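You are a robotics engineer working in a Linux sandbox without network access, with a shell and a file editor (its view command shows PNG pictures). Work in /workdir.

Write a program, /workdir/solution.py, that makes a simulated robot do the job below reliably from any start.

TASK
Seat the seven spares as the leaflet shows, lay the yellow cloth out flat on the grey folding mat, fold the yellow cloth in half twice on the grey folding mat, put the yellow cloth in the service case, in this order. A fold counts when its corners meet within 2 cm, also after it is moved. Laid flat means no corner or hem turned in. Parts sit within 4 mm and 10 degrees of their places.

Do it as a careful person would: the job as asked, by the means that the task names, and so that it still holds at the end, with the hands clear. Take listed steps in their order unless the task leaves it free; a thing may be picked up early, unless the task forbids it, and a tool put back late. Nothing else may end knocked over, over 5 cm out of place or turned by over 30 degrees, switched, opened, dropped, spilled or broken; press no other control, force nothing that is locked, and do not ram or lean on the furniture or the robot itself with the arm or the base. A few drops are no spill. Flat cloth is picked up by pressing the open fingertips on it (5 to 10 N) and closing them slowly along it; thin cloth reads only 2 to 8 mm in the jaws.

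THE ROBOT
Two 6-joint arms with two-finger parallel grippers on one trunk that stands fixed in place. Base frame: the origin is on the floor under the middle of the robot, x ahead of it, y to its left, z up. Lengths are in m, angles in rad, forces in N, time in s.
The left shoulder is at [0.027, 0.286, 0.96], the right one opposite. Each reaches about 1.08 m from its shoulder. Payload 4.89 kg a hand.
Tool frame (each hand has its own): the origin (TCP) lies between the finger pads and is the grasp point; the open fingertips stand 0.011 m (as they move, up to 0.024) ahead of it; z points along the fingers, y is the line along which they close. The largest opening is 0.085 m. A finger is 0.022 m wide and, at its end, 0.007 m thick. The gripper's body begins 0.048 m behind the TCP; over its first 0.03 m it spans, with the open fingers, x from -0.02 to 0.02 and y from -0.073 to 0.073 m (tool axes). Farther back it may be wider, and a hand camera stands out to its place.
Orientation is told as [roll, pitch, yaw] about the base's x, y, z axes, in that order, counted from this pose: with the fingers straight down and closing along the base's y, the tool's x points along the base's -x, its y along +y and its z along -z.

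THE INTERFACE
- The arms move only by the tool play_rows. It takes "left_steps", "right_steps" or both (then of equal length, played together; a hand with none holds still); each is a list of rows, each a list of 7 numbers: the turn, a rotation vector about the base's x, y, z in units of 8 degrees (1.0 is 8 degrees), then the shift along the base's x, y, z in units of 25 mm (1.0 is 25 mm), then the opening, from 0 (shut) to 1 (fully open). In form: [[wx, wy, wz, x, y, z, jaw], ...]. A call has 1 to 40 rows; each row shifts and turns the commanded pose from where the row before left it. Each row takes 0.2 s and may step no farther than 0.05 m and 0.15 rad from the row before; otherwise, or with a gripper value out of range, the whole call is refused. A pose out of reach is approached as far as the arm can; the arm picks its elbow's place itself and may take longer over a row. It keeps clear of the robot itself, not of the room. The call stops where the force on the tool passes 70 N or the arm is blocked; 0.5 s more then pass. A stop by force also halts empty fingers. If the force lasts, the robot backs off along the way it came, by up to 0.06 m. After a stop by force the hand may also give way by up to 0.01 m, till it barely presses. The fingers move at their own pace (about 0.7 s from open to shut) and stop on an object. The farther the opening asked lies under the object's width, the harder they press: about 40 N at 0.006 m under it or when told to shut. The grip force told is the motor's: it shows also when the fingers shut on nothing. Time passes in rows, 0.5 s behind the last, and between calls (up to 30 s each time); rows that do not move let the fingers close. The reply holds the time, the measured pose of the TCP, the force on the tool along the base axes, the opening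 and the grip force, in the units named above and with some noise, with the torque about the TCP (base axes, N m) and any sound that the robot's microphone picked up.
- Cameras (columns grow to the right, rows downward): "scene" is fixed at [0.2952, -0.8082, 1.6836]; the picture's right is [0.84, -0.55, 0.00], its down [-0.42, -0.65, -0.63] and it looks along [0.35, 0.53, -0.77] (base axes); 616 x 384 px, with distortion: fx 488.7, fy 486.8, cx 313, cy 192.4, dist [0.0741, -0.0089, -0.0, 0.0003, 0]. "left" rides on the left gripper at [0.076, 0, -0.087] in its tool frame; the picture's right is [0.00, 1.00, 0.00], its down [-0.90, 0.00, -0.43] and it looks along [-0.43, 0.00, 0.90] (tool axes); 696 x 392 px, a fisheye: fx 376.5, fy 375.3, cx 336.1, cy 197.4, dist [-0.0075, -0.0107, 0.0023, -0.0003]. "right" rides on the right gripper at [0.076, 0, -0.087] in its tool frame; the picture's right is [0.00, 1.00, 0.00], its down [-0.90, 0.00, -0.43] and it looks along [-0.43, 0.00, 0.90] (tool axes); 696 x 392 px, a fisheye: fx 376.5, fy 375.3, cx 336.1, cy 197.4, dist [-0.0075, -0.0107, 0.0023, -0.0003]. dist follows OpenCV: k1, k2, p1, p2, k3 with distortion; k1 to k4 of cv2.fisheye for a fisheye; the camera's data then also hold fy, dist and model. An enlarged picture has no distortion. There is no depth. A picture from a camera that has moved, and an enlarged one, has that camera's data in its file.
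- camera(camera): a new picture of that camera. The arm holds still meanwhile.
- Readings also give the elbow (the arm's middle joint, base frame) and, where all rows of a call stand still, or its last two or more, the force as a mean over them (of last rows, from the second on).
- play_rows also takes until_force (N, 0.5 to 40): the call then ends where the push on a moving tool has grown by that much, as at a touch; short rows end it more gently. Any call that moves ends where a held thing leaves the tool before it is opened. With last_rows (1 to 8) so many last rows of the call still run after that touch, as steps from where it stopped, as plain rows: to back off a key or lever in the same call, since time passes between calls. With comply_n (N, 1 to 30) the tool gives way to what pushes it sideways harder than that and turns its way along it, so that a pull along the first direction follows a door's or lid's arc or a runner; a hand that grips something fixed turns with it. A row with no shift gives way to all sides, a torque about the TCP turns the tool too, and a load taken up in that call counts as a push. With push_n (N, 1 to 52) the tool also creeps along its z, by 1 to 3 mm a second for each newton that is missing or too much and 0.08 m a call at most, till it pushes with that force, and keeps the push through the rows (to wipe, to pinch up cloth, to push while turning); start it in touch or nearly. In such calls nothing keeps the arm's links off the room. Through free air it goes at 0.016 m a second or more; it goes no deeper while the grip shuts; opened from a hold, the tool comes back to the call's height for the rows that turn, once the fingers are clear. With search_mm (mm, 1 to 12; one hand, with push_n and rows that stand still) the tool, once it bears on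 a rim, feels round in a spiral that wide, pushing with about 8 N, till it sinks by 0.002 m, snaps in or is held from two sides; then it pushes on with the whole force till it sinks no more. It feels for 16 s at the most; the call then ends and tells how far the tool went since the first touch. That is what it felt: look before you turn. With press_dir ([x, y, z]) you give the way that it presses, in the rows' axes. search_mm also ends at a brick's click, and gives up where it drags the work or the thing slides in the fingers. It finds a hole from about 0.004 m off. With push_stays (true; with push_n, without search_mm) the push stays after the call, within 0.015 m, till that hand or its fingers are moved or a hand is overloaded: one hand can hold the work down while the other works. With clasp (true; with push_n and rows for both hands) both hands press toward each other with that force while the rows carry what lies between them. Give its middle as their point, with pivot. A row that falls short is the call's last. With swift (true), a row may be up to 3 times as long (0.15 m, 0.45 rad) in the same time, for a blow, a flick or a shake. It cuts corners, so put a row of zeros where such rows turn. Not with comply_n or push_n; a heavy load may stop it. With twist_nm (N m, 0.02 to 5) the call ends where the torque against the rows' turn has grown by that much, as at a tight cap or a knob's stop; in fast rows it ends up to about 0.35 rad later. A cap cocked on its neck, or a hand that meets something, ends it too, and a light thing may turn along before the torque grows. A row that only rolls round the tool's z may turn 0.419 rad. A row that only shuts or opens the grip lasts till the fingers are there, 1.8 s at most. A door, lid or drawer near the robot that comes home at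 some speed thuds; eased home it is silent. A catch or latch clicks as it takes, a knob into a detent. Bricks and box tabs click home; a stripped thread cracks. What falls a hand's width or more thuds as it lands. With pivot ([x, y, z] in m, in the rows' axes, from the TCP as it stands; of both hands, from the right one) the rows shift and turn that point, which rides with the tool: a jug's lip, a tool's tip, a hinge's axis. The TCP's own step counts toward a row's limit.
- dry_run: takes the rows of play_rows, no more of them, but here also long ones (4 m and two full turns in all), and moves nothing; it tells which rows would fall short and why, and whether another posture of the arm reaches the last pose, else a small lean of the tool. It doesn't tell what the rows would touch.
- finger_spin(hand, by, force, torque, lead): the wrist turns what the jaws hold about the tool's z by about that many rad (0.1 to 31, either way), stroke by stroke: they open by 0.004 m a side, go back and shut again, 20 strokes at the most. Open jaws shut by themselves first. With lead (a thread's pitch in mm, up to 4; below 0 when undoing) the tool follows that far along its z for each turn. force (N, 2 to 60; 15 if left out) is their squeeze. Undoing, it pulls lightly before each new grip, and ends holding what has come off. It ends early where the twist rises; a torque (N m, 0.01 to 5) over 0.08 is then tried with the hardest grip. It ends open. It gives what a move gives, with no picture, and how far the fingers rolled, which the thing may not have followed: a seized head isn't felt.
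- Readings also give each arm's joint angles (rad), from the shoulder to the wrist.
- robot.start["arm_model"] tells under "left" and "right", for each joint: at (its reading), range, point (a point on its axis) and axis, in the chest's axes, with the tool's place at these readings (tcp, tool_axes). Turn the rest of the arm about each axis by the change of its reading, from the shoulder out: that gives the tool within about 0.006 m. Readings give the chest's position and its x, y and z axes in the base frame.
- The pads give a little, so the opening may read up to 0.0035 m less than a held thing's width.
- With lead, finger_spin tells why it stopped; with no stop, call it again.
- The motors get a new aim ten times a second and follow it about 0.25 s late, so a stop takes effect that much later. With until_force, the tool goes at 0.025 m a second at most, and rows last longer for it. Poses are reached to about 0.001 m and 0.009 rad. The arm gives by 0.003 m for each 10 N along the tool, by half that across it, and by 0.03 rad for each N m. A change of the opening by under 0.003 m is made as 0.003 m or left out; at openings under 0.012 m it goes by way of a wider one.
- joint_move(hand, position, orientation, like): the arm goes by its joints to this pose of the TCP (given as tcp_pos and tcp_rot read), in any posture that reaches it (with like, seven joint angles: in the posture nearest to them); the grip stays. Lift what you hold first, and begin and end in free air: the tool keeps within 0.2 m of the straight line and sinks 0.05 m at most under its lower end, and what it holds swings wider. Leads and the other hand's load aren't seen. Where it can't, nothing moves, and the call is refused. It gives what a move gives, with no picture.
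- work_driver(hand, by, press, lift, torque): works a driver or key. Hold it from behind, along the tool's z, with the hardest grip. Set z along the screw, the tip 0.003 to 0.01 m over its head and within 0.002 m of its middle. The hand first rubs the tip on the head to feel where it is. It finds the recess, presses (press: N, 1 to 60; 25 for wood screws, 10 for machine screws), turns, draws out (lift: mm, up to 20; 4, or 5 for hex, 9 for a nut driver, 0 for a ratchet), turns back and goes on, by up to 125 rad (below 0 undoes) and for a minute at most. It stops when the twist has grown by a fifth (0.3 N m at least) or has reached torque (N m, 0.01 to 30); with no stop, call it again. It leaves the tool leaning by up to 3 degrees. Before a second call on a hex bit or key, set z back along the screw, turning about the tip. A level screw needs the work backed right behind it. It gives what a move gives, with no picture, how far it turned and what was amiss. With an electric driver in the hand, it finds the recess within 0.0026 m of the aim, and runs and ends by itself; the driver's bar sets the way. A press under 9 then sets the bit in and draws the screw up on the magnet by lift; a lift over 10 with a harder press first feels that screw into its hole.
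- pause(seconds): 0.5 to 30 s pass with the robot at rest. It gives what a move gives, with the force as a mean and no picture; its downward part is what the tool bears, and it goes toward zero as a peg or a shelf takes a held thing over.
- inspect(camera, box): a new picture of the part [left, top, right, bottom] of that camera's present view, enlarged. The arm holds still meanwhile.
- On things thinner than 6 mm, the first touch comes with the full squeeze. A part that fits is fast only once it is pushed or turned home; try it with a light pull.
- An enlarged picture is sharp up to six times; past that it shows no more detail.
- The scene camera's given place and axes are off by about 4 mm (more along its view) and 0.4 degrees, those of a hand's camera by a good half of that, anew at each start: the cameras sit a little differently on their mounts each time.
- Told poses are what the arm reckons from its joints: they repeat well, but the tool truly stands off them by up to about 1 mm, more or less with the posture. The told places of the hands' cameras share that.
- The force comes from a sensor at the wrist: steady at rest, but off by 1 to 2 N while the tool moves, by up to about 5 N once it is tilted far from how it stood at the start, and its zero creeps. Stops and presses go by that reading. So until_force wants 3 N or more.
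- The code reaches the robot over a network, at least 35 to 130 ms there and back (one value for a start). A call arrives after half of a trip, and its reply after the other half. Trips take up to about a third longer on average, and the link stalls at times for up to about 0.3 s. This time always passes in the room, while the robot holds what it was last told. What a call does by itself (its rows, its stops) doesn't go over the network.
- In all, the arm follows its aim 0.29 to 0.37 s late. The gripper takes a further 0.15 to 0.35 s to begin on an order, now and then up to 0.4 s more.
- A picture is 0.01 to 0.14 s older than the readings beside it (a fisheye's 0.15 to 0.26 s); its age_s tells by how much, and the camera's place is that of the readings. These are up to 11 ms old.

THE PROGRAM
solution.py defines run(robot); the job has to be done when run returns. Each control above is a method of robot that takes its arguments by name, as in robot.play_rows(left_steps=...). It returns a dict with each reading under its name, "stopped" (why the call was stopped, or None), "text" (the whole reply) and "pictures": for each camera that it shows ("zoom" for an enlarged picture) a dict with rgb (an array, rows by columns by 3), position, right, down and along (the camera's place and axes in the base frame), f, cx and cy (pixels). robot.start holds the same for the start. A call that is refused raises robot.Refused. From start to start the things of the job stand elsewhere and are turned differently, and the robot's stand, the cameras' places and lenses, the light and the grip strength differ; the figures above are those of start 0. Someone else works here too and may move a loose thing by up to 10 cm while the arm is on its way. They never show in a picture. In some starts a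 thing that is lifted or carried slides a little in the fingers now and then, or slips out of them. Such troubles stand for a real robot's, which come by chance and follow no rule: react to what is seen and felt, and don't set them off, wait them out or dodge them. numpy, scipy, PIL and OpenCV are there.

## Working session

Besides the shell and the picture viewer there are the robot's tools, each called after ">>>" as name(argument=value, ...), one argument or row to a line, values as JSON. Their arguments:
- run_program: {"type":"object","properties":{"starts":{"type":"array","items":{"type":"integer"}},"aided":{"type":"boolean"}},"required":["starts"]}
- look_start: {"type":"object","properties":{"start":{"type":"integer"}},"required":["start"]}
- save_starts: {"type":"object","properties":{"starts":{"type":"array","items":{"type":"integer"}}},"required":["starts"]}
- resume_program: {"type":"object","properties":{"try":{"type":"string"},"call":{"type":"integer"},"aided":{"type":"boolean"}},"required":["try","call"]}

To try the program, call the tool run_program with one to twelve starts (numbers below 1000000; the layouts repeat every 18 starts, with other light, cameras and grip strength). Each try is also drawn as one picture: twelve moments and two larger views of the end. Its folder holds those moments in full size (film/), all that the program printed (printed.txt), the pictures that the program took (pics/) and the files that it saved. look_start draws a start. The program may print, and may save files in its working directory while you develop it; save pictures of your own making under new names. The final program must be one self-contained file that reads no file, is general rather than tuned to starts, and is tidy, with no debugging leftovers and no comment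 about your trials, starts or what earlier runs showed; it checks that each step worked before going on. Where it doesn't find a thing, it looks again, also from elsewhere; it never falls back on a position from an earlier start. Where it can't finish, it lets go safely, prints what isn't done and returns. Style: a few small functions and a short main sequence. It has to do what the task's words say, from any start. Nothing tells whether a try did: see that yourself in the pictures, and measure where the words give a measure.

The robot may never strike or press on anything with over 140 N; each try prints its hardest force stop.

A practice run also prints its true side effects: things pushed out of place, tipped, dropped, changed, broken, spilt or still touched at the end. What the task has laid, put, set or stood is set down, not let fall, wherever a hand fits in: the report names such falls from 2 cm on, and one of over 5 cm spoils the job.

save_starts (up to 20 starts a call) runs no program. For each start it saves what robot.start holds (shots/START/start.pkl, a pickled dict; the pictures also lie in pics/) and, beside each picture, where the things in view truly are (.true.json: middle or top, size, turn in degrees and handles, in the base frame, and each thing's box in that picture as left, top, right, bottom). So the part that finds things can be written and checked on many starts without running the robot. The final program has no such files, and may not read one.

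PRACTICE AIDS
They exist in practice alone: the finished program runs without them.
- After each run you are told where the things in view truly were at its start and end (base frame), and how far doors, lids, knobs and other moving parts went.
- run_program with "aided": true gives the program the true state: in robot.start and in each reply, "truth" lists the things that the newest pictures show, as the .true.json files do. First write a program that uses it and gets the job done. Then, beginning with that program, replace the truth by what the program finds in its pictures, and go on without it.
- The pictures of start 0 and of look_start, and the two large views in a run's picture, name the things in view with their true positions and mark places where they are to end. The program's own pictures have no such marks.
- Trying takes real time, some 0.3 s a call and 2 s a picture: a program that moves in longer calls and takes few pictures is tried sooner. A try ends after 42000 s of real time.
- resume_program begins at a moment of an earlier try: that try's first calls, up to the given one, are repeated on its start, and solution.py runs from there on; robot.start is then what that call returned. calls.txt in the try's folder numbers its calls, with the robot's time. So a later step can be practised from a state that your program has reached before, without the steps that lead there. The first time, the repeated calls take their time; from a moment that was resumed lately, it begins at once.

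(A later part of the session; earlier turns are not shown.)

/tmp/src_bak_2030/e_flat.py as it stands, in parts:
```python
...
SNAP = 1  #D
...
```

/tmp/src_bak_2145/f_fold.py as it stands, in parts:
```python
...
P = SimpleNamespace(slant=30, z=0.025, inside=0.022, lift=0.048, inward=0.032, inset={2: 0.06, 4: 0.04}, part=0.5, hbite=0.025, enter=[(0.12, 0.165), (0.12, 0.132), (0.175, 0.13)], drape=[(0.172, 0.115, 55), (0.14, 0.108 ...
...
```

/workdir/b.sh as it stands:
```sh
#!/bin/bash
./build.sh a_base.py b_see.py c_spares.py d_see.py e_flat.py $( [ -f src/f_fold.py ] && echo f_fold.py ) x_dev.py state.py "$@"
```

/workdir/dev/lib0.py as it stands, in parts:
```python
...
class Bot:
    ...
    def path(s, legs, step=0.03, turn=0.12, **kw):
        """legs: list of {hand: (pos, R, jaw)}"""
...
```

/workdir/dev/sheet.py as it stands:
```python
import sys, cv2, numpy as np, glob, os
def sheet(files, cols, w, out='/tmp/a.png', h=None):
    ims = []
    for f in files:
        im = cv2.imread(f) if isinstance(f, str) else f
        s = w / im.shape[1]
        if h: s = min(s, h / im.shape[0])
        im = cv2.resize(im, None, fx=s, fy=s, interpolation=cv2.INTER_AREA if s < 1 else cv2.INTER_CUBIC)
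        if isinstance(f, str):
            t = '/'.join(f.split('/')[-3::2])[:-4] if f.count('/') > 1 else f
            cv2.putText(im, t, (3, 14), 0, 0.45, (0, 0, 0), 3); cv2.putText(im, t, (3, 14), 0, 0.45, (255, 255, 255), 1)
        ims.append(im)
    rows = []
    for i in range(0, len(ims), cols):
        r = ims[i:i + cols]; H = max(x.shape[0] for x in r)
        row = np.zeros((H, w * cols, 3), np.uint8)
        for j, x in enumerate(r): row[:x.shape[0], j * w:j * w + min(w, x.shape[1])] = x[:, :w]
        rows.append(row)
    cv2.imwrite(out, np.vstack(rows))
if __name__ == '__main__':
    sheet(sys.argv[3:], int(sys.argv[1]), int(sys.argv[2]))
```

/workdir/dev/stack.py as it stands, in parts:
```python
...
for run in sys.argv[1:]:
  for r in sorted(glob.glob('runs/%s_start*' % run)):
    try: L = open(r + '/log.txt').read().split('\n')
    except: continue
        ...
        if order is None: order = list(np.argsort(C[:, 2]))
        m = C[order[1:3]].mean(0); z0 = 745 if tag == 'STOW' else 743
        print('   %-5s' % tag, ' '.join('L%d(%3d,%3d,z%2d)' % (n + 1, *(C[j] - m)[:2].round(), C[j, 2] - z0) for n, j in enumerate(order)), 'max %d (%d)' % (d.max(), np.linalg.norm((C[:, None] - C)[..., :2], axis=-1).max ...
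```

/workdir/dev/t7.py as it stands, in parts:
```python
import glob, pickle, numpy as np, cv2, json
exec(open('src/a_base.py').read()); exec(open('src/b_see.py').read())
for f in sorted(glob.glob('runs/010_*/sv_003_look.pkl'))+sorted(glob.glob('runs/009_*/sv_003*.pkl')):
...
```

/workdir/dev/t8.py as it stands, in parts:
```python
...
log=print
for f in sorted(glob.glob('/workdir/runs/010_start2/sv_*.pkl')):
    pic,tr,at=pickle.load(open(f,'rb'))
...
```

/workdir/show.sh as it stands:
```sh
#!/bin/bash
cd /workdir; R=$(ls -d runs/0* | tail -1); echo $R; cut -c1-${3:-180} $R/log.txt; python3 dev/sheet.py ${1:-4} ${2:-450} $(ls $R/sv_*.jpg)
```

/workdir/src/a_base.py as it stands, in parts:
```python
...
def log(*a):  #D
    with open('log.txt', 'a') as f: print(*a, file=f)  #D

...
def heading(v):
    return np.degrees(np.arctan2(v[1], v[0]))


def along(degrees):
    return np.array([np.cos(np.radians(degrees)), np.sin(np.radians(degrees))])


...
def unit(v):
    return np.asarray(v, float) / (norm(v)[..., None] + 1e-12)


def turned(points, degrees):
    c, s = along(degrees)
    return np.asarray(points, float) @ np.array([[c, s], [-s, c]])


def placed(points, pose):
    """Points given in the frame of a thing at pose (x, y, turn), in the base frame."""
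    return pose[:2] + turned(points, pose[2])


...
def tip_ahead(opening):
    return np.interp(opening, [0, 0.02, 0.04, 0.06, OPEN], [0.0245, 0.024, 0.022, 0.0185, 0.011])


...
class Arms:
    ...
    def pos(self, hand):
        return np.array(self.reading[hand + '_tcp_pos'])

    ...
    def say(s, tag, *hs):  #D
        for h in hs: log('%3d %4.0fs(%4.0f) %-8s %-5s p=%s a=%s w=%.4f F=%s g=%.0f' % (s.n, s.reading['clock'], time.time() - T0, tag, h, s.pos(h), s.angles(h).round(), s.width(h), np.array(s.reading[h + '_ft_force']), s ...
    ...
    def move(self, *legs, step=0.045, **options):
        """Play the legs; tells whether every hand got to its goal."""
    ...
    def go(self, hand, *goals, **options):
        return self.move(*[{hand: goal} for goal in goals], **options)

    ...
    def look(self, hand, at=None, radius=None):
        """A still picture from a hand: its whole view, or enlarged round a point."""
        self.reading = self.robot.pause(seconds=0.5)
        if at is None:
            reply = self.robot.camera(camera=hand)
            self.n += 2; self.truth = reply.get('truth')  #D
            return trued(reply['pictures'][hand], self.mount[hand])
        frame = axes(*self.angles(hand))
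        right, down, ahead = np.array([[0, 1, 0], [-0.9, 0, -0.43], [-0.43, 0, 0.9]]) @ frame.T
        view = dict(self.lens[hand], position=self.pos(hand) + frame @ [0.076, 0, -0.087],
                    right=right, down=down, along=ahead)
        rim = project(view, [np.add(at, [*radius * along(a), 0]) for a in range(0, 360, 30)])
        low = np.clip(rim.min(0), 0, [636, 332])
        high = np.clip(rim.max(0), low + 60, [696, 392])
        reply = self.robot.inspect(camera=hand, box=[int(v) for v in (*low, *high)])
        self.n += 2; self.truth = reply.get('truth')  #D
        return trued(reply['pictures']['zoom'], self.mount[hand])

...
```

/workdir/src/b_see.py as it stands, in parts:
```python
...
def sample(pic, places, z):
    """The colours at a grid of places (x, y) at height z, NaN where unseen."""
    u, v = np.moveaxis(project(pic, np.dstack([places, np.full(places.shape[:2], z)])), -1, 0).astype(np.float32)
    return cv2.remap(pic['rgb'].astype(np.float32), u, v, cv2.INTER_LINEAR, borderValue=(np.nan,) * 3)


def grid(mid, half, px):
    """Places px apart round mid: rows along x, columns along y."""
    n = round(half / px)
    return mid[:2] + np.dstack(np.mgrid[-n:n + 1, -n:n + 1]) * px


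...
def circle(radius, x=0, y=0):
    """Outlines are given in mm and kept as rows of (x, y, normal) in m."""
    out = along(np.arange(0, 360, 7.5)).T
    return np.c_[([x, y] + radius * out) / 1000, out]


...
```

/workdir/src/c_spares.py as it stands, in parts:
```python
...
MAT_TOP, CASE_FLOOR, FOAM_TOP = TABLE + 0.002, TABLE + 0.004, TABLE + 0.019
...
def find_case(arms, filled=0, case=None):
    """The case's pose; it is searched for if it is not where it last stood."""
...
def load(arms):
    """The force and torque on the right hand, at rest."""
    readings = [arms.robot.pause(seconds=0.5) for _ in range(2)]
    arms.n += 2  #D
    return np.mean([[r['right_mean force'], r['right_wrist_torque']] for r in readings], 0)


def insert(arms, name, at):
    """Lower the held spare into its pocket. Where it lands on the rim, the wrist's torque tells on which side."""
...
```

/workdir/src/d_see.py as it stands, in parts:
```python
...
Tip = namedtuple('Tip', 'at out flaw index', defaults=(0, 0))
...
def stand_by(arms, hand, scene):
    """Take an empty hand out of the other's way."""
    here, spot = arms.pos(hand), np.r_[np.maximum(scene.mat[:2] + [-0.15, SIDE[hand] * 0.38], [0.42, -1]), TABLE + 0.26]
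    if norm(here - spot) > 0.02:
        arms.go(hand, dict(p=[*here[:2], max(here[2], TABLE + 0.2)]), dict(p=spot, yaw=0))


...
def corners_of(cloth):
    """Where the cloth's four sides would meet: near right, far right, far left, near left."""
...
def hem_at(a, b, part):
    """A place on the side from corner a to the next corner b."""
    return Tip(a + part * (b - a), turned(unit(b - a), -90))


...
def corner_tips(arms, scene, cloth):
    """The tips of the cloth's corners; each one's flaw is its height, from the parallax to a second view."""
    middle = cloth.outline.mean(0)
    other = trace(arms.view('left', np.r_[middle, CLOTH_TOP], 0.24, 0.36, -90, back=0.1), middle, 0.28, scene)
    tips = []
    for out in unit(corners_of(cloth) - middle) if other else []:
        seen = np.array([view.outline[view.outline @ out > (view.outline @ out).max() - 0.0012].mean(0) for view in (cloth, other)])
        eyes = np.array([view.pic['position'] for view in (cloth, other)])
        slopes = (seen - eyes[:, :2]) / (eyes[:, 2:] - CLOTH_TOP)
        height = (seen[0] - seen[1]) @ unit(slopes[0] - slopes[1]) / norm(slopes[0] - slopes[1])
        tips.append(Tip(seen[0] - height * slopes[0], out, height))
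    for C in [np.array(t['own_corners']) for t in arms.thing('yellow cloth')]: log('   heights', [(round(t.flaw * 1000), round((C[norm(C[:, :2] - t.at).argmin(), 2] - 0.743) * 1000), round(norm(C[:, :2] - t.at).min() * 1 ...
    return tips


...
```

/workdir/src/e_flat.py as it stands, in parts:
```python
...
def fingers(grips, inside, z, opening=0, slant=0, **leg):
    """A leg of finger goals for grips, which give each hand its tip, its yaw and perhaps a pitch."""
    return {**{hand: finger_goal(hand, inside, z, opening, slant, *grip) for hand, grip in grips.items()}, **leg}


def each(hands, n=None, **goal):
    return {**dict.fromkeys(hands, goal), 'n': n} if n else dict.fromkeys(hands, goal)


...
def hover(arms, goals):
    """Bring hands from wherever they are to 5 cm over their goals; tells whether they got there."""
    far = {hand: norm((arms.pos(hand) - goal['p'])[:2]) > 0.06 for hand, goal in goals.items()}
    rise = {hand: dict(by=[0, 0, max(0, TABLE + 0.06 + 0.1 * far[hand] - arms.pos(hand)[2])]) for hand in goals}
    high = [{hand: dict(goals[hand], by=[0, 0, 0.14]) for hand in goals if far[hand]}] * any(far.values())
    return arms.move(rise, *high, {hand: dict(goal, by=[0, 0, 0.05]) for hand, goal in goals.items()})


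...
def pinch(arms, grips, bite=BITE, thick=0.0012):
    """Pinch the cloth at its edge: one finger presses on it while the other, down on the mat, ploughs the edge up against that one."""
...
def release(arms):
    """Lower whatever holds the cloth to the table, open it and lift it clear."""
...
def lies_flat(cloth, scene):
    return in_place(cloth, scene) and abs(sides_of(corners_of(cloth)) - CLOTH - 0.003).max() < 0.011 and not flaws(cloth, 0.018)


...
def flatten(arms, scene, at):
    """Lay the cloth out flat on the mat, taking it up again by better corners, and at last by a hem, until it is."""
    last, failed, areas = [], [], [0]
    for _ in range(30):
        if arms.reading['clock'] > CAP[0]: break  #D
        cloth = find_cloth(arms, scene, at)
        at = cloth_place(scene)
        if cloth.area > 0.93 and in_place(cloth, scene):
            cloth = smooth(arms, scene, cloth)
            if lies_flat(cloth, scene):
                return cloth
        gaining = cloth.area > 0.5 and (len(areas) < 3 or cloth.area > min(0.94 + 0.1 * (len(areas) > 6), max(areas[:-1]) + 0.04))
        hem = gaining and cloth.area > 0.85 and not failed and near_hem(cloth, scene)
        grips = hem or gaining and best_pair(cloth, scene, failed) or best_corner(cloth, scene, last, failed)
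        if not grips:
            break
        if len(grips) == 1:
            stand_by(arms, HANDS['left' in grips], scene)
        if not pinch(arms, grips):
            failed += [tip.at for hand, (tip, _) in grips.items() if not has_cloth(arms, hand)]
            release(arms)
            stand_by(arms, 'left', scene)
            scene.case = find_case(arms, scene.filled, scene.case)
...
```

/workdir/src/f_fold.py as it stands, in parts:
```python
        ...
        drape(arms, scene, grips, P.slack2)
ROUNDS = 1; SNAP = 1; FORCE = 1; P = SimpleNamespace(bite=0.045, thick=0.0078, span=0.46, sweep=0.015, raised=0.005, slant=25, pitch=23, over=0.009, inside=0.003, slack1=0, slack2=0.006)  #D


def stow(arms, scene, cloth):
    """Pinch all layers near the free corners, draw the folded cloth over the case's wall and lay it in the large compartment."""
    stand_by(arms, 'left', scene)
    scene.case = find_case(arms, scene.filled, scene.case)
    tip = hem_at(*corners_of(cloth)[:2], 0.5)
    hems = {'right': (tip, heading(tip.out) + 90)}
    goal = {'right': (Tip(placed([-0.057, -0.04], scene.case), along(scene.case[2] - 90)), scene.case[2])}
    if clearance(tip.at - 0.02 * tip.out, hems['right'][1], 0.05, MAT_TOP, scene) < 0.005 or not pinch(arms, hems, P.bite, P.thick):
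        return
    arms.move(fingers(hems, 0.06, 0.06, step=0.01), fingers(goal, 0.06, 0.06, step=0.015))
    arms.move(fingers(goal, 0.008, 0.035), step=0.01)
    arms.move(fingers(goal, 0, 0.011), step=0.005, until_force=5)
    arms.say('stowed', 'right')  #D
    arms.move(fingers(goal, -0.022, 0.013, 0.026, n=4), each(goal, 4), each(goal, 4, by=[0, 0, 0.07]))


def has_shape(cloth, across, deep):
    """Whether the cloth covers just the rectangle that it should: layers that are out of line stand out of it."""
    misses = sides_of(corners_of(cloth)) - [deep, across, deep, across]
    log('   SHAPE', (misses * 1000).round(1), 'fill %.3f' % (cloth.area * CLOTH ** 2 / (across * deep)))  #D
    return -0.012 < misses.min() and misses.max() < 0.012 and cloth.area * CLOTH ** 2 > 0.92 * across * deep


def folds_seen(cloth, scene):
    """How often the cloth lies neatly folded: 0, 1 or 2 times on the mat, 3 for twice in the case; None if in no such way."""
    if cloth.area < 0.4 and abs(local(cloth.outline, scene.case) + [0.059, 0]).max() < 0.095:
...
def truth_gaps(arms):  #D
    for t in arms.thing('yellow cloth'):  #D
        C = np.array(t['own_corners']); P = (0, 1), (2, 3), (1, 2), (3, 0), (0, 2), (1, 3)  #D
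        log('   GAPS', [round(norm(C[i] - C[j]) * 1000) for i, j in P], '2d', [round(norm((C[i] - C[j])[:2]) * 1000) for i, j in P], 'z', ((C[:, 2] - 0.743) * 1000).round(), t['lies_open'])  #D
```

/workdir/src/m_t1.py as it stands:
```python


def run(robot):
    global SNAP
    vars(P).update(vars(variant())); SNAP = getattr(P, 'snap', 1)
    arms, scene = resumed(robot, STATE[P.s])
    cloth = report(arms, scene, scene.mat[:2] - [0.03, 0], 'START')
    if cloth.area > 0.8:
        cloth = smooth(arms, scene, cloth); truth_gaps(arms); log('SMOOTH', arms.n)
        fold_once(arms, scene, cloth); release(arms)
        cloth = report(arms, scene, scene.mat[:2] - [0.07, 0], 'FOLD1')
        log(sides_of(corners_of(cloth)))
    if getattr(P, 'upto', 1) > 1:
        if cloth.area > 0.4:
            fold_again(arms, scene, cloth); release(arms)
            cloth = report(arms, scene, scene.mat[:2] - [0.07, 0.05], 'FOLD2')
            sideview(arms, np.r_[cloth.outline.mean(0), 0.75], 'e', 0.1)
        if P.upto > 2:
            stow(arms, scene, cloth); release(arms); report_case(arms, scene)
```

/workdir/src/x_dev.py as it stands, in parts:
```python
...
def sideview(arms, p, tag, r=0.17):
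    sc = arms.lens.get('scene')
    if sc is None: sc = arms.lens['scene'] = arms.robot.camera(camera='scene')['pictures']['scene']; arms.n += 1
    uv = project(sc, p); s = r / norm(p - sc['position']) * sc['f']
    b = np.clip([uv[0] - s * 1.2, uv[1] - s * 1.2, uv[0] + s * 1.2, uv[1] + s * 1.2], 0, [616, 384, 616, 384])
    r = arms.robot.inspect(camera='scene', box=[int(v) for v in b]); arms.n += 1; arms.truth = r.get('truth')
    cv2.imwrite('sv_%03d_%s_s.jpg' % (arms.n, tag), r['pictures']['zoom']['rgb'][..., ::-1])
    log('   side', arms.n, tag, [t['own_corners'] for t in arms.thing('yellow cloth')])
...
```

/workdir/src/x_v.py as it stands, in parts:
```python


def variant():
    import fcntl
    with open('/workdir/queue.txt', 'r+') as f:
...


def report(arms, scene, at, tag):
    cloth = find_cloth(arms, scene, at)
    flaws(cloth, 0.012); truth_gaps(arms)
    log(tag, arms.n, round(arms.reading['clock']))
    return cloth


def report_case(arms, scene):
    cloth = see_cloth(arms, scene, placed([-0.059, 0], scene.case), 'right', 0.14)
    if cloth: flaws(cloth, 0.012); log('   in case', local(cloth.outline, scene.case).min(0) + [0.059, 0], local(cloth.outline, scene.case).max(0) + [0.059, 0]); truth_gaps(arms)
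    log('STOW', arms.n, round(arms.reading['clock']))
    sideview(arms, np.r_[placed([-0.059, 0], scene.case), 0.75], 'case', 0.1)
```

View /tmp/a.png

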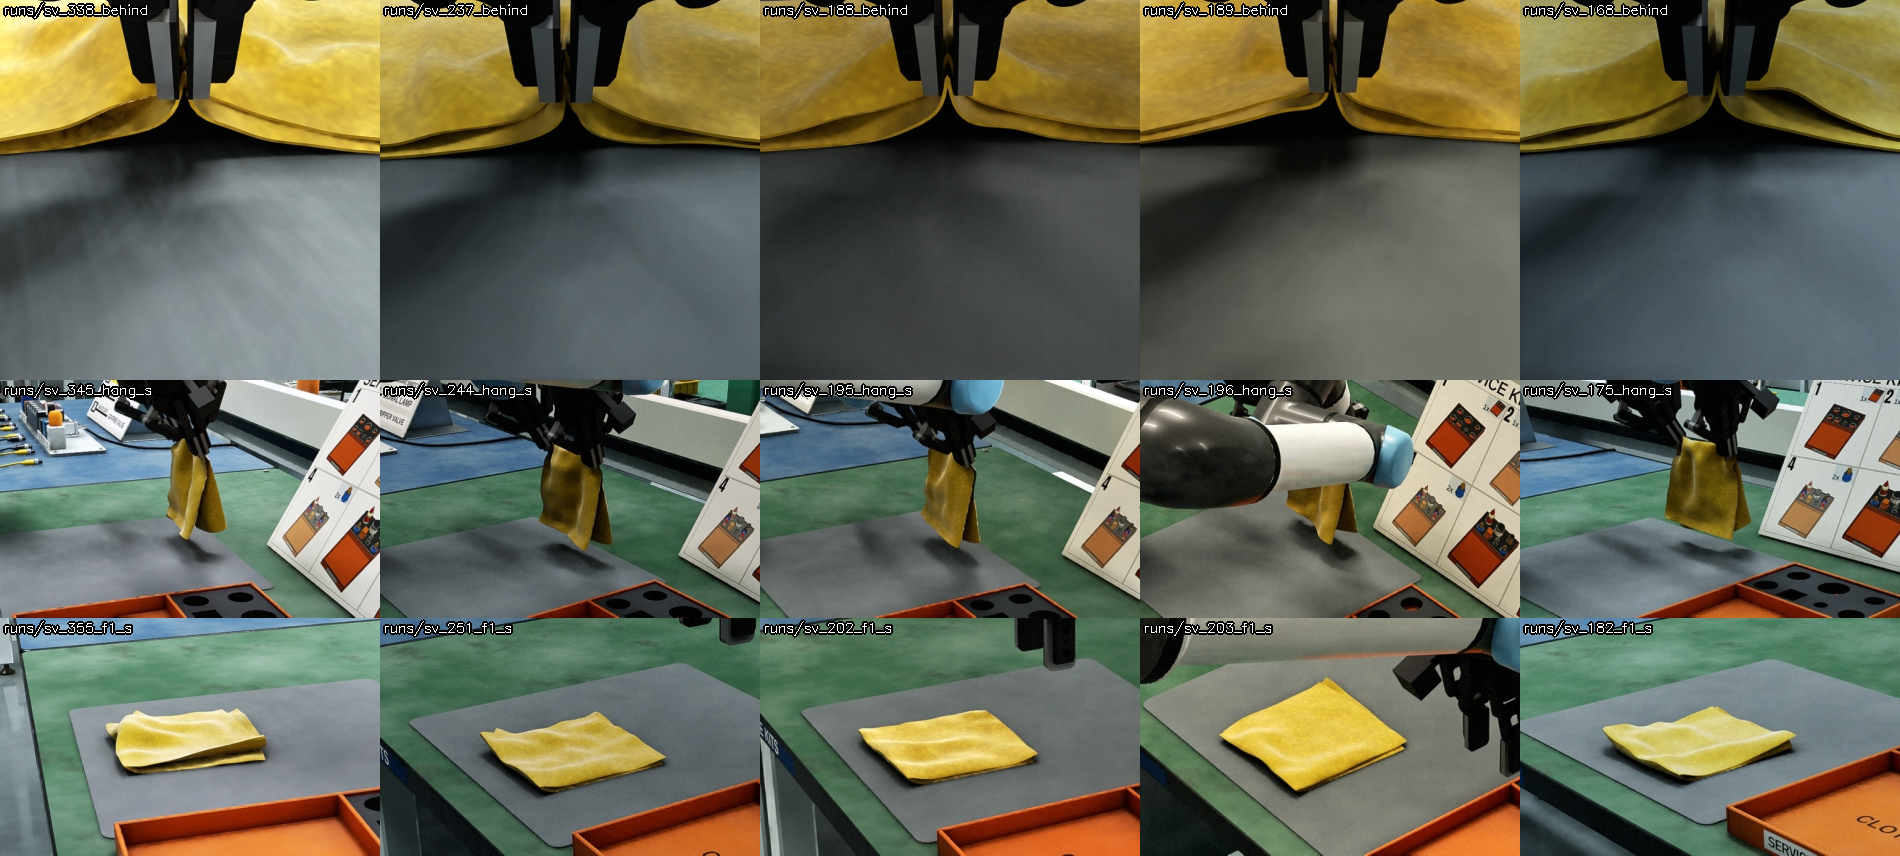

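```bash
cd /workdir; cat > dev/corner.py <<'EOF'
import sys, glob, pickle, cv2, numpy as np
sys.path.insert(0,'dev'); from sheet import sheet
exec(''.join(open('src/'+f).read() for f in ('a_base.py','b_see.py')).replace("with open('log.txt', 'a') as f: print(*a, file=f)", 'pass'))
run, tag = sys.argv[1:3]; ims=[]
for r in sorted(glob.glob('runs/%s_start*'%run)):
    L=[l for l in open(r+'/log.txt') if l.startswith(tag)]
    for l in L:
        n=int(l.split()[-2]); num=lambda x:int(x.split('sv_')[1].split('_')[0])
        f=[x for x in sorted(glob.glob(r+'/sv_*.pkl'),key=num) if num(x)<=n][-1]
        pic,tr,mid=pickle.load(open(f,'rb')); C=np.array(tr['own_corners']); m=C.mean(0)[:2]
        im=np.nan_to_num(sample(pic,grid(m,0.04,0.0002),0.75)).astype(np.uint8)[...,::-1].copy()
        for c in C:
            e=pic['position']; q=e[:2]+(c[:2]-e[:2])*(e[2]-0.75)/(e[2]-c[2]); p=tuple(int(v) for v in ((q-m)/0.0002+200)[::-1])
            cv2.circle(im,p,2,(0,0,255),-1); cv2.putText(im,'%d'%round((c[2]-0.743)*1000),(p[0]+4,p[1]),0,0.4,(255,0,0),1)
        cv2.putText(im,r[-7:]+' %s'%(pic['rgb'].shape[:2],),(3,14),0,0.5,(0,0,0),1); ims.append(im)
sheet(ims,4,401)
EOF
python3 dev/corner.py 087 FOLD2
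```

```text
(no output)
```

View /tmp/a.png

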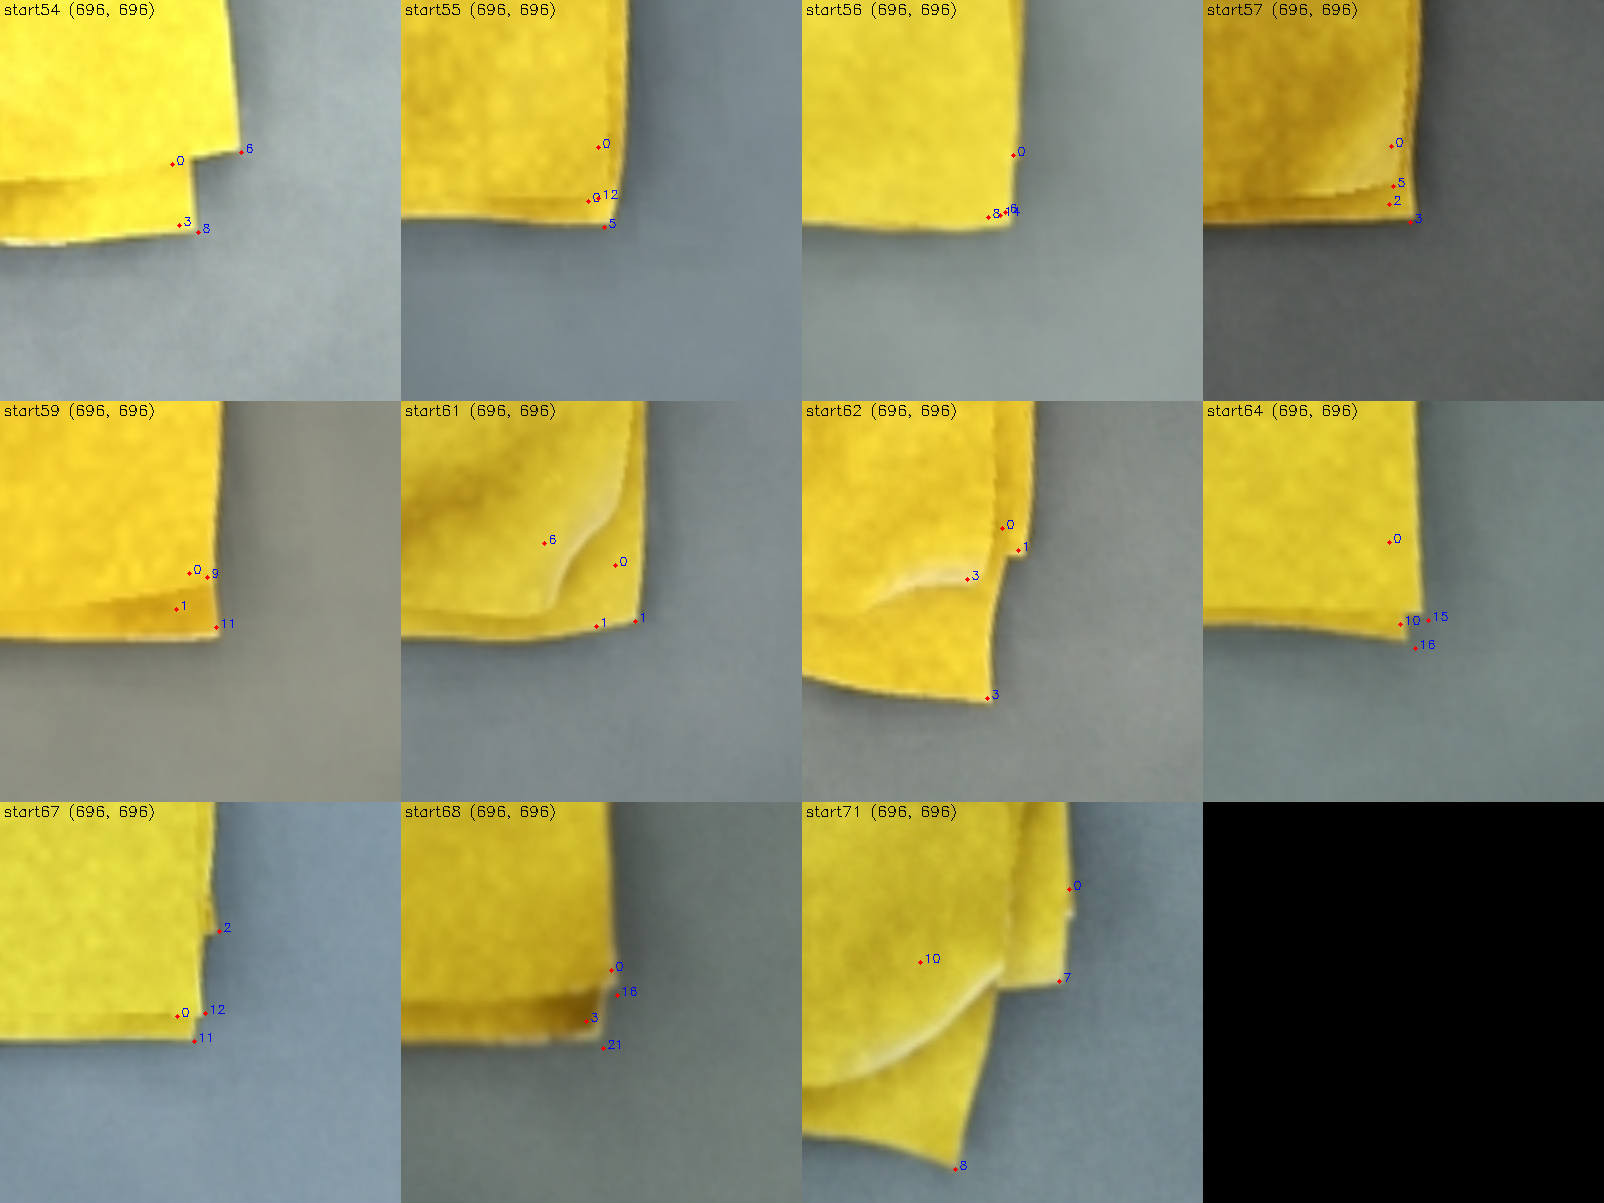

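```bash
cd /workdir; cp -r src /tmp/src_bak_0510; python3 dev/state.py 087 085 081; python3 - <<'EOF'
import re
s=open('src/f_fold.py').read()
a=s.index('def stow('); b=s.index('def has_shape')
s=s[:a]+'''def stow(arms, scene, cloth):
    """Pinch all layers at the second crease, draw the folded cloth over the case's wall and lay it in the large compartment."""
    stand_by(arms, 'left', scene)
    scene.case = find_case(arms, scene.filled, scene.case)
    near_right, _, _, near_left = corners_of(cloth)
    tip = hem_at(near_left, near_right, 0.5)
    way = heading(-tip.out) + 180
    goal = {'right': (Tip(placed([-0.057, -0.04], scene.case), along(scene.case[2] - 90)), scene.case[2])}

    def swung(turn):
        out = along(way + turn)
        return {'right': (Tip(tip.at - 0.12 * tip.out + 0.12 * out, out), way + turn - 270)}

    if not pinch(arms, swung(0), P.bite, P.thick):
        return
    arms.move(fingers(swung(0), 0.06 + 0.6 * (P.lift - 0.06), P.lift), *[fingers(swung(turn), 0.06 + 0.6 * (P.lift - 0.06) - P.pull * turn / 90, P.lift) for turn in (30, 60, 90)], step=0.01)
    if SNAP: sideview(arms, arms.pos('right') - [0, 0, 0.05], 'swung', 0.12)  #D
    arms.move(fingers(goal, 0.06, 0.06), step=0.015)
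    arms.move(fingers(goal, 0.008, 0.035), step=0.01)
    arms.move(fingers(goal, 0, 0.011), step=0.005, until_force=5)
    arms.say('stowed', 'right')  #D
    arms.move(fingers(goal, -0.022, 0.013, 0.026, n=4), each(goal, 4), each(goal, 4, by=[0, 0, 0.07]))


'''+s[b:]
s=s.replace("P = SimpleNamespace(bite=0.045,","P = SimpleNamespace(lift=0.06, pull=0.03, bite=0.045,")
open('src/f_fold.py','w').write(s)
s=open('src/e_flat.py').read()
s=s.replace('''    last, failed, areas = [], [], [0]
    for _ in range(30):''','''    last, failed, areas, faces = [], [], [0], set()
    for _ in range(30):''')
s=s.replace('''            if lies_flat(cloth, scene):
                return cloth
        gaining''','''            if lies_flat(cloth, scene):
                faces.add(len(areas) % 2)
                log('FACE', faces, arms.n, round(arms.reading['clock'])); truth_gaps(arms)  #D
                if len(faces) == 2:
                    return cloth
        gaining''')
open('src/e_flat.py','w').write(s)
EOF
cat src/state.py | cut -c1-200; cat dev/state.py; ./b.sh x_v.py m_t1.py; echo "s=46, upto=3" > queue.txt
```

```text
STATE = {56: ([0.63889, 0.14419, -0.05258], [0.90372, -0.18425, 0.0], [0.61863, -0.15014, -0.17616], {'left': [9e-05, -5e-05, -0.0003, 0.00103, 0.00153, 0.00276], 'right': [0.00176, 0.00203, 0.00067, 
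import pickle, sys, glob, numpy as np
S={}
for run in sys.argv[1:]:
  for r in glob.glob('runs/%s_start*/scene.pkl'%run):
    m = pickle.load(open(r, 'rb')); f=lambda a: np.round(a,5).tolist()
    S[int(r.split('start')[1].split('/')[0])]=(f(m[0]), f(m[1]), f(m[2]), {h: f(v) for h, v in m[3].items()})
open('src/state.py', 'w').write('\nSTATE = %r\n' % (S,))
1591 solution.py
```

>>> resume_program(
  try="085_start46",
  call=220,
  aided=true,
)

```text
start 46: the program ran to its end; ended at 517 s after 27 calls; force stops 0; side effects: none; picture: runs/088_start46/film.png
truly, at the start (base frame, m): oil bottle middle [0.764, -0.508, 0.782], turned 168.0 degrees; grease pot middle [0.708, -0.406, 0.762], turned 177.0 degrees; filter cartridge middle [0.862, -0.275, 0.764], turned -8.0 degrees; spare relay middle [0.506, -0.426, 0.762], turned 57.0 degrees; shock absorber middle [0.662, -0.48, 0.77], turned -15.0 degrees; suction cup middle [0.529, -0.496, 0.761], turned -21.0 degrees; suction cup middle [0.713, -0.599, 0.761], turned -133.0 degrees; yellow cloth middle [0.73, 0.33, 0.758], its own corners [[0.724, 0.414, 0.741], [0.71, 0.339, 0.742], [0.743, 0.205, 0.743], [0.643, 0.31, 0.741]], 29% lying open; grey folding mat top [0.688, 0.043, 0.742], turned -90.0 degrees; case top [0.611, -0.25, 0.744], turned -90.0 degrees; service case middle [0.67, -0.25, 0.752], turned -90.0 degrees
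truly, at the end (base frame, m): oil bottle middle [0.764, -0.508, 0.782], turned 168.0 degrees; grease pot middle [0.708, -0.406, 0.762], turned 177.0 degrees; filter cartridge middle [0.862, -0.275, 0.764], turned -8.0 degrees; spare relay middle [0.506, -0.426, 0.762], turned 57.0 degrees; shock absorber middle [0.662, -0.48, 0.77], turned -15.0 degrees; suction cup middle [0.529, -0.496, 0.761], turned -21.0 degrees; suction cup middle [0.713, -0.599, 0.761], turned -133.0 degrees; yellow cloth middle [0.614, -0.253, 0.748], its own corners [[0.544, -0.201, 0.754], [0.548, -0.193, 0.745], [0.551, -0.186, 0.745], [0.553, -0.185, 0.749]], 27% lying open; grey folding mat top [0.688, 0.043, 0.742], turned -90.0 degrees; case top [0.611, -0.25, 0.744], turned -90.0 degrees; service case middle [0.67, -0.25, 0.752], turned -90.0 degrees; yellow plug middle [0.662, 0.714, 0.747], turned -90.0 degrees
```

```bash
cd /workdir; ./show.sh 4 450 | grep -v "   cloth" | cut -c1-200; python3 dev/stack.py 088
```

```text
runs/088_start46
VARIANT s=46, upto=3
   flaws [] sides [0.1433 0.1409 0.144  0.1339] diag [0.197 0.2  ]
   GAPS [12, 2, 16, 12, 12, 17] 2d [8, 1, 16, 9, 8, 17] z [9. 0. 0. 2.] 0.27
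START 5 474
   case 0.67 [ 0.6703 -0.2516  0.1481]
   edge right [-2.]
 15  497s(  59) shut     right p=[0.572  0.0659 0.7687] a=[-91.   0.  17.] w=0.0063 F=[0.5 1.6 5.7] g=5
 16  498s(  70) pinch    right p=[0.5725 0.0653 0.7758] a=[-91.  -0.  17.] w=0.0036 F=[-0.2  0.3 -0.2] g=21
   side 19 swung [[[0.593, 0.044, 0.752], [0.592, 0.042, 0.743], [0.597, 0.054, 0.743], [0.598, 0.054, 0.745]]]
 22  511s( 160) stowed   right p=[ 0.613  -0.2916  0.7775] a=[ 0.  0. -0.] w=0.0033 F=[-0.1  0.1  0.3] g=21
   flaws [] sides [0.1391 0.1353 0.143  0.1454] diag [0.199 0.199]
   in case [-0.0659 -0.0785] [0.0774 0.0685]
   GAPS [13, 5, 8, 19, 19, 10] 2d [9, 2, 8, 18, 17, 9] z [11.  2.  2.  6.] 0.27
STOW 26 517
   side 27 case [[[0.544, -0.201, 0.754], [0.548, -0.193, 0.745], [0.551, -0.186, 0.745], [0.553, -0.185, 0.749]]]
   START L1(-16,  4,z 0) L2(  0,  0,z 0) L3(  0,  0,z 2) L4( -8,  4,z 9) max 16 (16)
   STOW  L1( -4, -8,z 0) L2( -1,  0,z 0) L3(  1,  0,z 4) L4( -8,-16,z 9) max 19 (18)
```

View /tmp/a.png

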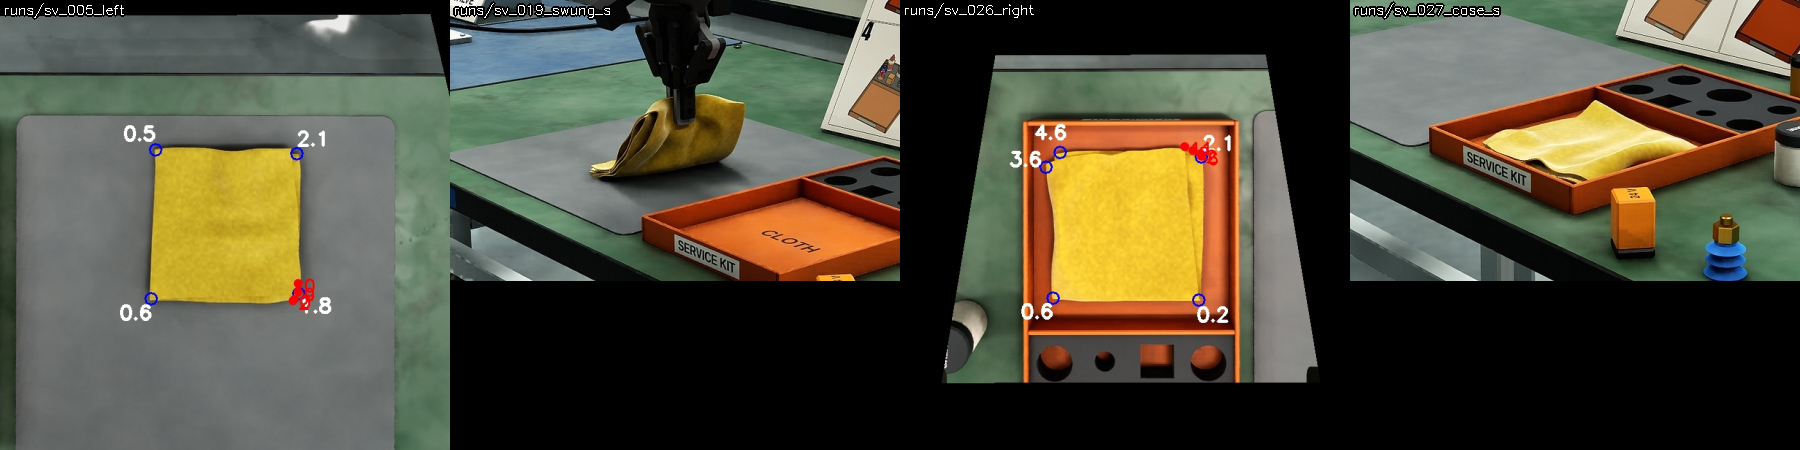

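```bash
cd /workdir; python3 - <<'EOF'
s=open('src/f_fold.py').read()
s=s.replace('''def has_shape(''','''def stroke_out(arms, scene, cloth):
    """Stroke the top layer of the stowed cloth toward its free corner, as the pinch has drawn it back."""
    _, _, far_left, near_left = corners_of(cloth)
    out, yaw = turned(unit(near_left - far_left), -90), scene.case[2]
    at = near_left - 0.045 * out + 0.028 * unit(far_left - near_left)

    def finger(forward, z, **leg):
        return {'right': dict(p=[*at + forward * out, CASE_FLOOR + z + tip_ahead(0)], yaw=yaw, w=0), **leg}

    if hover(arms, finger(0, 0.01)):
        arms.move(finger(0, 0.025), finger(0, 0.004, step=0.003), until_force=3)
        arms.say('touch', 'right')  #D
        arms.move(each(['right'], 2), each(['right'], 5, by=[*P.drag * out, 0]), each(['right'], 2), push_n=4)
        arms.say('stroked', 'right')  #D
        arms.go('right', dict(by=[0, 0, 0.06]), step=0.02)


def has_shape(''')
s=s.replace("P = SimpleNamespace(lift=0.06,","P = SimpleNamespace(drag=0.012, lift=0.06,")
open('src/f_fold.py','w').write(s)
s=open('src/x_v.py').read()
s=s.replace("def report_case(arms, scene):","def report_case(arms, scene, tag='STOW'):").replace("log('STOW', arms.n","log(tag, arms.n").replace("0.75], 'case', 0.1)","0.75], 'case', 0.1)\n    return cloth")
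open('src/x_v.py','w').write(s)
s=open('src/m_t1.py').read()
s=s.replace("release(arms); report_case(arms, scene)","release(arms); cloth = report_case(arms, scene)\n            stroke_out(arms, scene, cloth); report_case(arms, scene, 'FIX')")
open('src/m_t1.py','w').write(s)
s=open('dev/stack.py').read()
s=s.replace("        m = C[order[1:3]].mean(0); z0 = 745 if tag == 'STOW' else 743","        if tag in ('STOW', 'FIX') and int(run) > 87: C = np.c_[C[:, 1], -C[:, 0], C[:, 2]]\n        m = C[order[1:3]].mean(0); z0 = 745 if tag in ('STOW', 'FIX') else 743")
open('dev/stack.py','w').write(s)
EOF
./b.sh x_v.py m_t1.py; printf "s=46, upto=3\ns=46, upto=3, lift=0.11, pull=0\ns=46, upto=3, bite=0.056\n" > queue.txt
```

```text
1610 solution.py
```

>>> resume_program(
  try="085_start46",
  call=220,
  aided=true,
)

```text
start 46: the program ran to its end; ended at 526 s after 35 calls; force stops 0; side effects: none; picture: runs/089_start46/film.png
truly, at the start (base frame, m): oil bottle middle [0.764, -0.508, 0.782], turned 168.0 degrees; grease pot middle [0.708, -0.406, 0.762], turned 177.0 degrees; filter cartridge middle [0.862, -0.275, 0.764], turned -8.0 degrees; spare relay middle [0.506, -0.426, 0.762], turned 57.0 degrees; shock absorber middle [0.662, -0.48, 0.77], turned -15.0 degrees; suction cup middle [0.529, -0.496, 0.761], turned -21.0 degrees; suction cup middle [0.713, -0.599, 0.761], turned -133.0 degrees; yellow cloth middle [0.73, 0.33, 0.758], its own corners [[0.724, 0.414, 0.741], [0.71, 0.339, 0.742], [0.743, 0.205, 0.743], [0.643, 0.31, 0.741]], 29% lying open; grey folding mat top [0.688, 0.043, 0.742], turned -90.0 degrees; case top [0.611, -0.25, 0.744], turned -90.0 degrees; service case middle [0.67, -0.25, 0.752], turned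 -90.0 degrees
truly, at the end (base frame, m): oil bottle middle [0.764, -0.508, 0.782], turned 168.0 degrees; grease pot middle [0.708, -0.406, 0.762], turned 177.0 degrees; filter cartridge middle [0.862, -0.275, 0.764], turned -8.0 degrees; spare relay middle [0.506, -0.426, 0.762], turned 57.0 degrees; shock absorber middle [0.662, -0.48, 0.77], turned -15.0 degrees; suction cup middle [0.529, -0.496, 0.761], turned -21.0 degrees; suction cup middle [0.713, -0.599, 0.761], turned -133.0 degrees; yellow cloth middle [0.615, -0.242, 0.748], its own corners [[0.548, -0.185, 0.754], [0.554, -0.176, 0.745], [0.556, -0.171, 0.746], [0.557, -0.171, 0.748]], 27% lying open; grey folding mat top [0.688, 0.043, 0.742], turned -90.0 degrees; case top [0.611, -0.25, 0.744], turned -90.0 degrees; service case middle [0.67, -0.25, 0.752], turned -90.0 degrees; yellow plug middle [0.662, 0.714, 0.747], turned -90.0 degrees
```

>>> resume_program(
  try="085_start46",
  call=220,
  aided=true,
)

```text
start 46: the program ran to its end; ended at 527 s after 35 calls; force stops 0; side effects: none; picture: runs/090_start46/film.png
truly, at the start (base frame, m): oil bottle middle [0.764, -0.508, 0.782], turned 168.0 degrees; grease pot middle [0.708, -0.406, 0.762], turned 177.0 degrees; filter cartridge middle [0.862, -0.275, 0.764], turned -8.0 degrees; spare relay middle [0.506, -0.426, 0.762], turned 57.0 degrees; shock absorber middle [0.662, -0.48, 0.77], turned -15.0 degrees; suction cup middle [0.529, -0.496, 0.761], turned -21.0 degrees; suction cup middle [0.713, -0.599, 0.761], turned -133.0 degrees; yellow cloth middle [0.73, 0.33, 0.758], its own corners [[0.724, 0.414, 0.741], [0.71, 0.339, 0.742], [0.743, 0.205, 0.743], [0.643, 0.31, 0.741]], 29% lying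 open; grey folding mat top [0.688, 0.043, 0.742], turned -90.0 degrees; case top [0.611, -0.25, 0.744], turned -90.0 degrees; service case middle [0.67, -0.25, 0.752], turned -90.0 degrees
truly, at the end (base frame, m): oil bottle middle [0.764, -0.508, 0.782], turned 168.0 degrees; grease pot middle [0.708, -0.406, 0.762], turned 177.0 degrees; filter cartridge middle [0.862, -0.275, 0.764], turned -8.0 degrees; spare relay middle [0.506, -0.426, 0.762], turned 57.0 degrees; shock absorber middle [0.662, -0.48, 0.77], turned -15.0 degrees; suction cup middle [0.529, -0.496, 0.761], turned -21.0 degrees; suction cup middle [0.713, -0.599, 0.761], turned -133.0 degrees; yellow cloth middle [0.612, -0.242, 0.748], its own corners [[0.545, -0.187, 0.754], [0.548, -0.181, 0.745], [0.551, -0.173, 0.745], [0.555, -0.171, 0.749]], 27% lying open; grey folding mat top [0.688, 0.043, 0.742], turned -90.0 degrees; case top [0.611, -0.25, 0.744], turned -90.0 degrees; service case middle [0.67, -0.25, 0.752], turned -90.0 degrees; yellow plug middle [0.662, 0.714, 0.747], turned -90.0 degrees
```

>>> resume_program(
  try="085_start46",
  call=220,
  aided=true,
)

```text
start 46: the program ran to its end; ended at 528 s after 35 calls; force stops 0; side effects: none; picture: runs/091_start46/film.png
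truly, at the start (base frame, m): oil bottle middle [0.764, -0.508, 0.782], turned 168.0 degrees; grease pot middle [0.708, -0.406, 0.762], turned 177.0 degrees; filter cartridge middle [0.862, -0.275, 0.764], turned -8.0 degrees; spare relay middle [0.506, -0.426, 0.762], turned 57.0 degrees; shock absorber middle [0.662, -0.48, 0.77], turned -15.0 degrees; suction cup middle [0.529, -0.496, 0.761], turned -21.0 degrees; suction cup middle [0.713, -0.599, 0.761], turned -133.0 degrees; yellow cloth middle [0.73, 0.33, 0.758], its own corners [[0.724, 0.414, 0.741], [0.71, 0.339, 0.742], [0.743, 0.205, 0.743], [0.643, 0.31, 0.741]], 29% lying open; grey folding mat top [0.688, 0.043, 0.742], turned -90.0 degrees; case top [0.611, -0.25, 0.744], turned -90.0 degrees; service case middle [0.67, -0.25, 0.752], turned -90.0 degrees
truly, at the end (base frame, m): oil bottle middle [0.764, -0.508, 0.782], turned 168.0 degrees; grease pot middle [0.708, -0.406, 0.762], turned 177.0 degrees; filter cartridge middle [0.862, -0.275, 0.764], turned -8.0 degrees; spare relay middle [0.506, -0.426, 0.762], turned 57.0 degrees; shock absorber middle [0.662, -0.48, 0.77], turned -15.0 degrees; suction cup middle [0.529, -0.496, 0.761], turned -21.0 degrees; suction cup middle [0.713, -0.599, 0.761], turned -133.0 degrees; yellow cloth middle [0.607, -0.259, 0.75], its own corners [[0.543, -0.2, 0.755], [0.544, -0.199, 0.745], [0.547, -0.192, 0.745], [0.547, -0.191, 0.747]], 24% lying open; grey folding mat top [0.688, 0.043, 0.742], turned -90.0 degrees; case top [0.611, -0.25, 0.744], turned -90.0 degrees; service case middle [0.67, -0.25, 0.752], turned -90.0 degrees; yellow plug middle [0.662, 0.714, 0.747], turned -90.0 degrees
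```

```bash
cd /workdir; python3 dev/stack.py 089 090 091; grep -h "pinch\|stowed\|touch\|stroked\|STOPPED\|SHORT" runs/089*/log.txt runs/09[01]*/log.txt | cut -c1-150; python3 dev/sheet.py 5 380 runs/089*/sv_*.jpg runs/090*/sv_*.jpg runs/091*/sv_*.jpg; ls runs/089*/sv_*.jpg
```

```text
   START L1(-16,  4,z 0) L2(  0,  0,z 0) L3(  0,  0,z 2) L4( -8,  4,z 9) max 16 (16)
   STOW  L1( -5,  2,z 0) L2(  0,  1,z 1) L3(  0, -1,z 4) L4(-14,  8,z 9) max 17 (16)
   FIX   L1( -5,  2,z 0) L2(  0,  0,z 1) L3(  0,  0,z 3) L4(-14,  8,z 9) max 18 (16)
   START L1(-16,  4,z 0) L2(  0,  0,z 0) L3(  0,  0,z 2) L4( -8,  4,z 9) max 16 (16)
   STOW  L1( -9,  4,z 0) L2( -1,  2,z 0) L3(  1, -2,z 5) L4(-16,  8,z 9) max 19 (19)
   FIX   L1( -9,  5,z 0) L2( -1,  2,z 0) L3(  1, -2,z 4) L4(-15,  8,z 9) max 19 (18)
   START L1(-16,  4,z 0) L2(  0,  0,z 0) L3(  0,  0,z 2) L4( -8,  4,z 9) max 16 (16)
   STOW  L1( -8,  2,z 0) L2(  0,  0,z 0) L3(  0,  0,z 2) L4(-10,  3,z 9) max 13 (10)
   FIX   L1( -8,  3,z 0) L2(  0,  0,z 0) L3(  0,  0,z 2) L4( -8,  4,z10) max 13 (9)
 16  493s(  49) pinch    right p=[0.5724 0.0652 0.7776] a=[-91.   0.  17.] w=0.0033 F=[ 0.1  0.4 -0.1] g=20
 22  505s( 137) stowed   right p=[ 0.6136 -0.2913  0.7783] a=[0. 0. 0.] w=0.0033 F=[0.  0.2 0.2] g=21
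 29  518s( 165) touch    right p=[ 0.5736 -0.2258  0.7726] a=[ 0. -0. -0.] w=0.0000 F=[-0.1  0.1  2.6] g=17
 30  521s( 183) stroked  right p=[ 0.5734 -0.214   0.7724] a=[ 0. -0. -0.] w=0.0000 F=[ 0.3 -1.2  3.3] g=17
 16  493s(  42) pinch    right p=[0.5725 0.0654 0.7769] a=[-91.   0.  17.] w=0.0036 F=[ 0.1  0.2 -0.1] g=8
 22  507s( 132) stowed   right p=[ 0.6129 -0.2908  0.778 ] a=[ 0.  0. -0.] w=0.0036 F=[-0.2  0.   0.2] g=7
 29  519s( 151) touch    right p=[ 0.5717 -0.226   0.773 ] a=[ 0. -0.  0.] w=0.0000 F=[-0.4  0.   2.1] g=11
 30  522s( 163) stroked  right p=[ 0.5716 -0.2143  0.7726] a=[ 0. -0.  0.] w=0.0000 F=[ 0.  -0.7  3.6] g=11
 16  495s(  51) pinch    right p=[0.5824 0.065  0.7757] a=[-91.  -0.  17.] w=0.0073 F=[ 0.2  0.4 -0.2] g=14
 22  508s( 173) stowed   right p=[ 0.6136 -0.2912  0.7779] a=[ 1. -0.  0.] w=0.0053 F=[ 0.  -0.3  2.3] g=21
 29  521s( 203) touch    right p=[ 0.5685 -0.2466  0.7733] a=[0. 0. 0.] w=0.0000 F=[ 0.3 -0.1  1.4] g=17
 30  523s( 217) stroked  right p=[ 0.5684 -0.2341  0.7724] a=[0. 0. 0.] w=0.0000 F=[-0.1 -1.3  4.9] g=17
runs/089_start46/sv_005_left.jpg
runs/089_start46/sv_019_swung_s.jpg
runs/089_start46/sv_026_right.jpg
runs/089_start46/sv_027_case_s.jpg
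runs/089_start46/sv_034_right.jpg
runs/089_start46/sv_035_case_s.jpg
```

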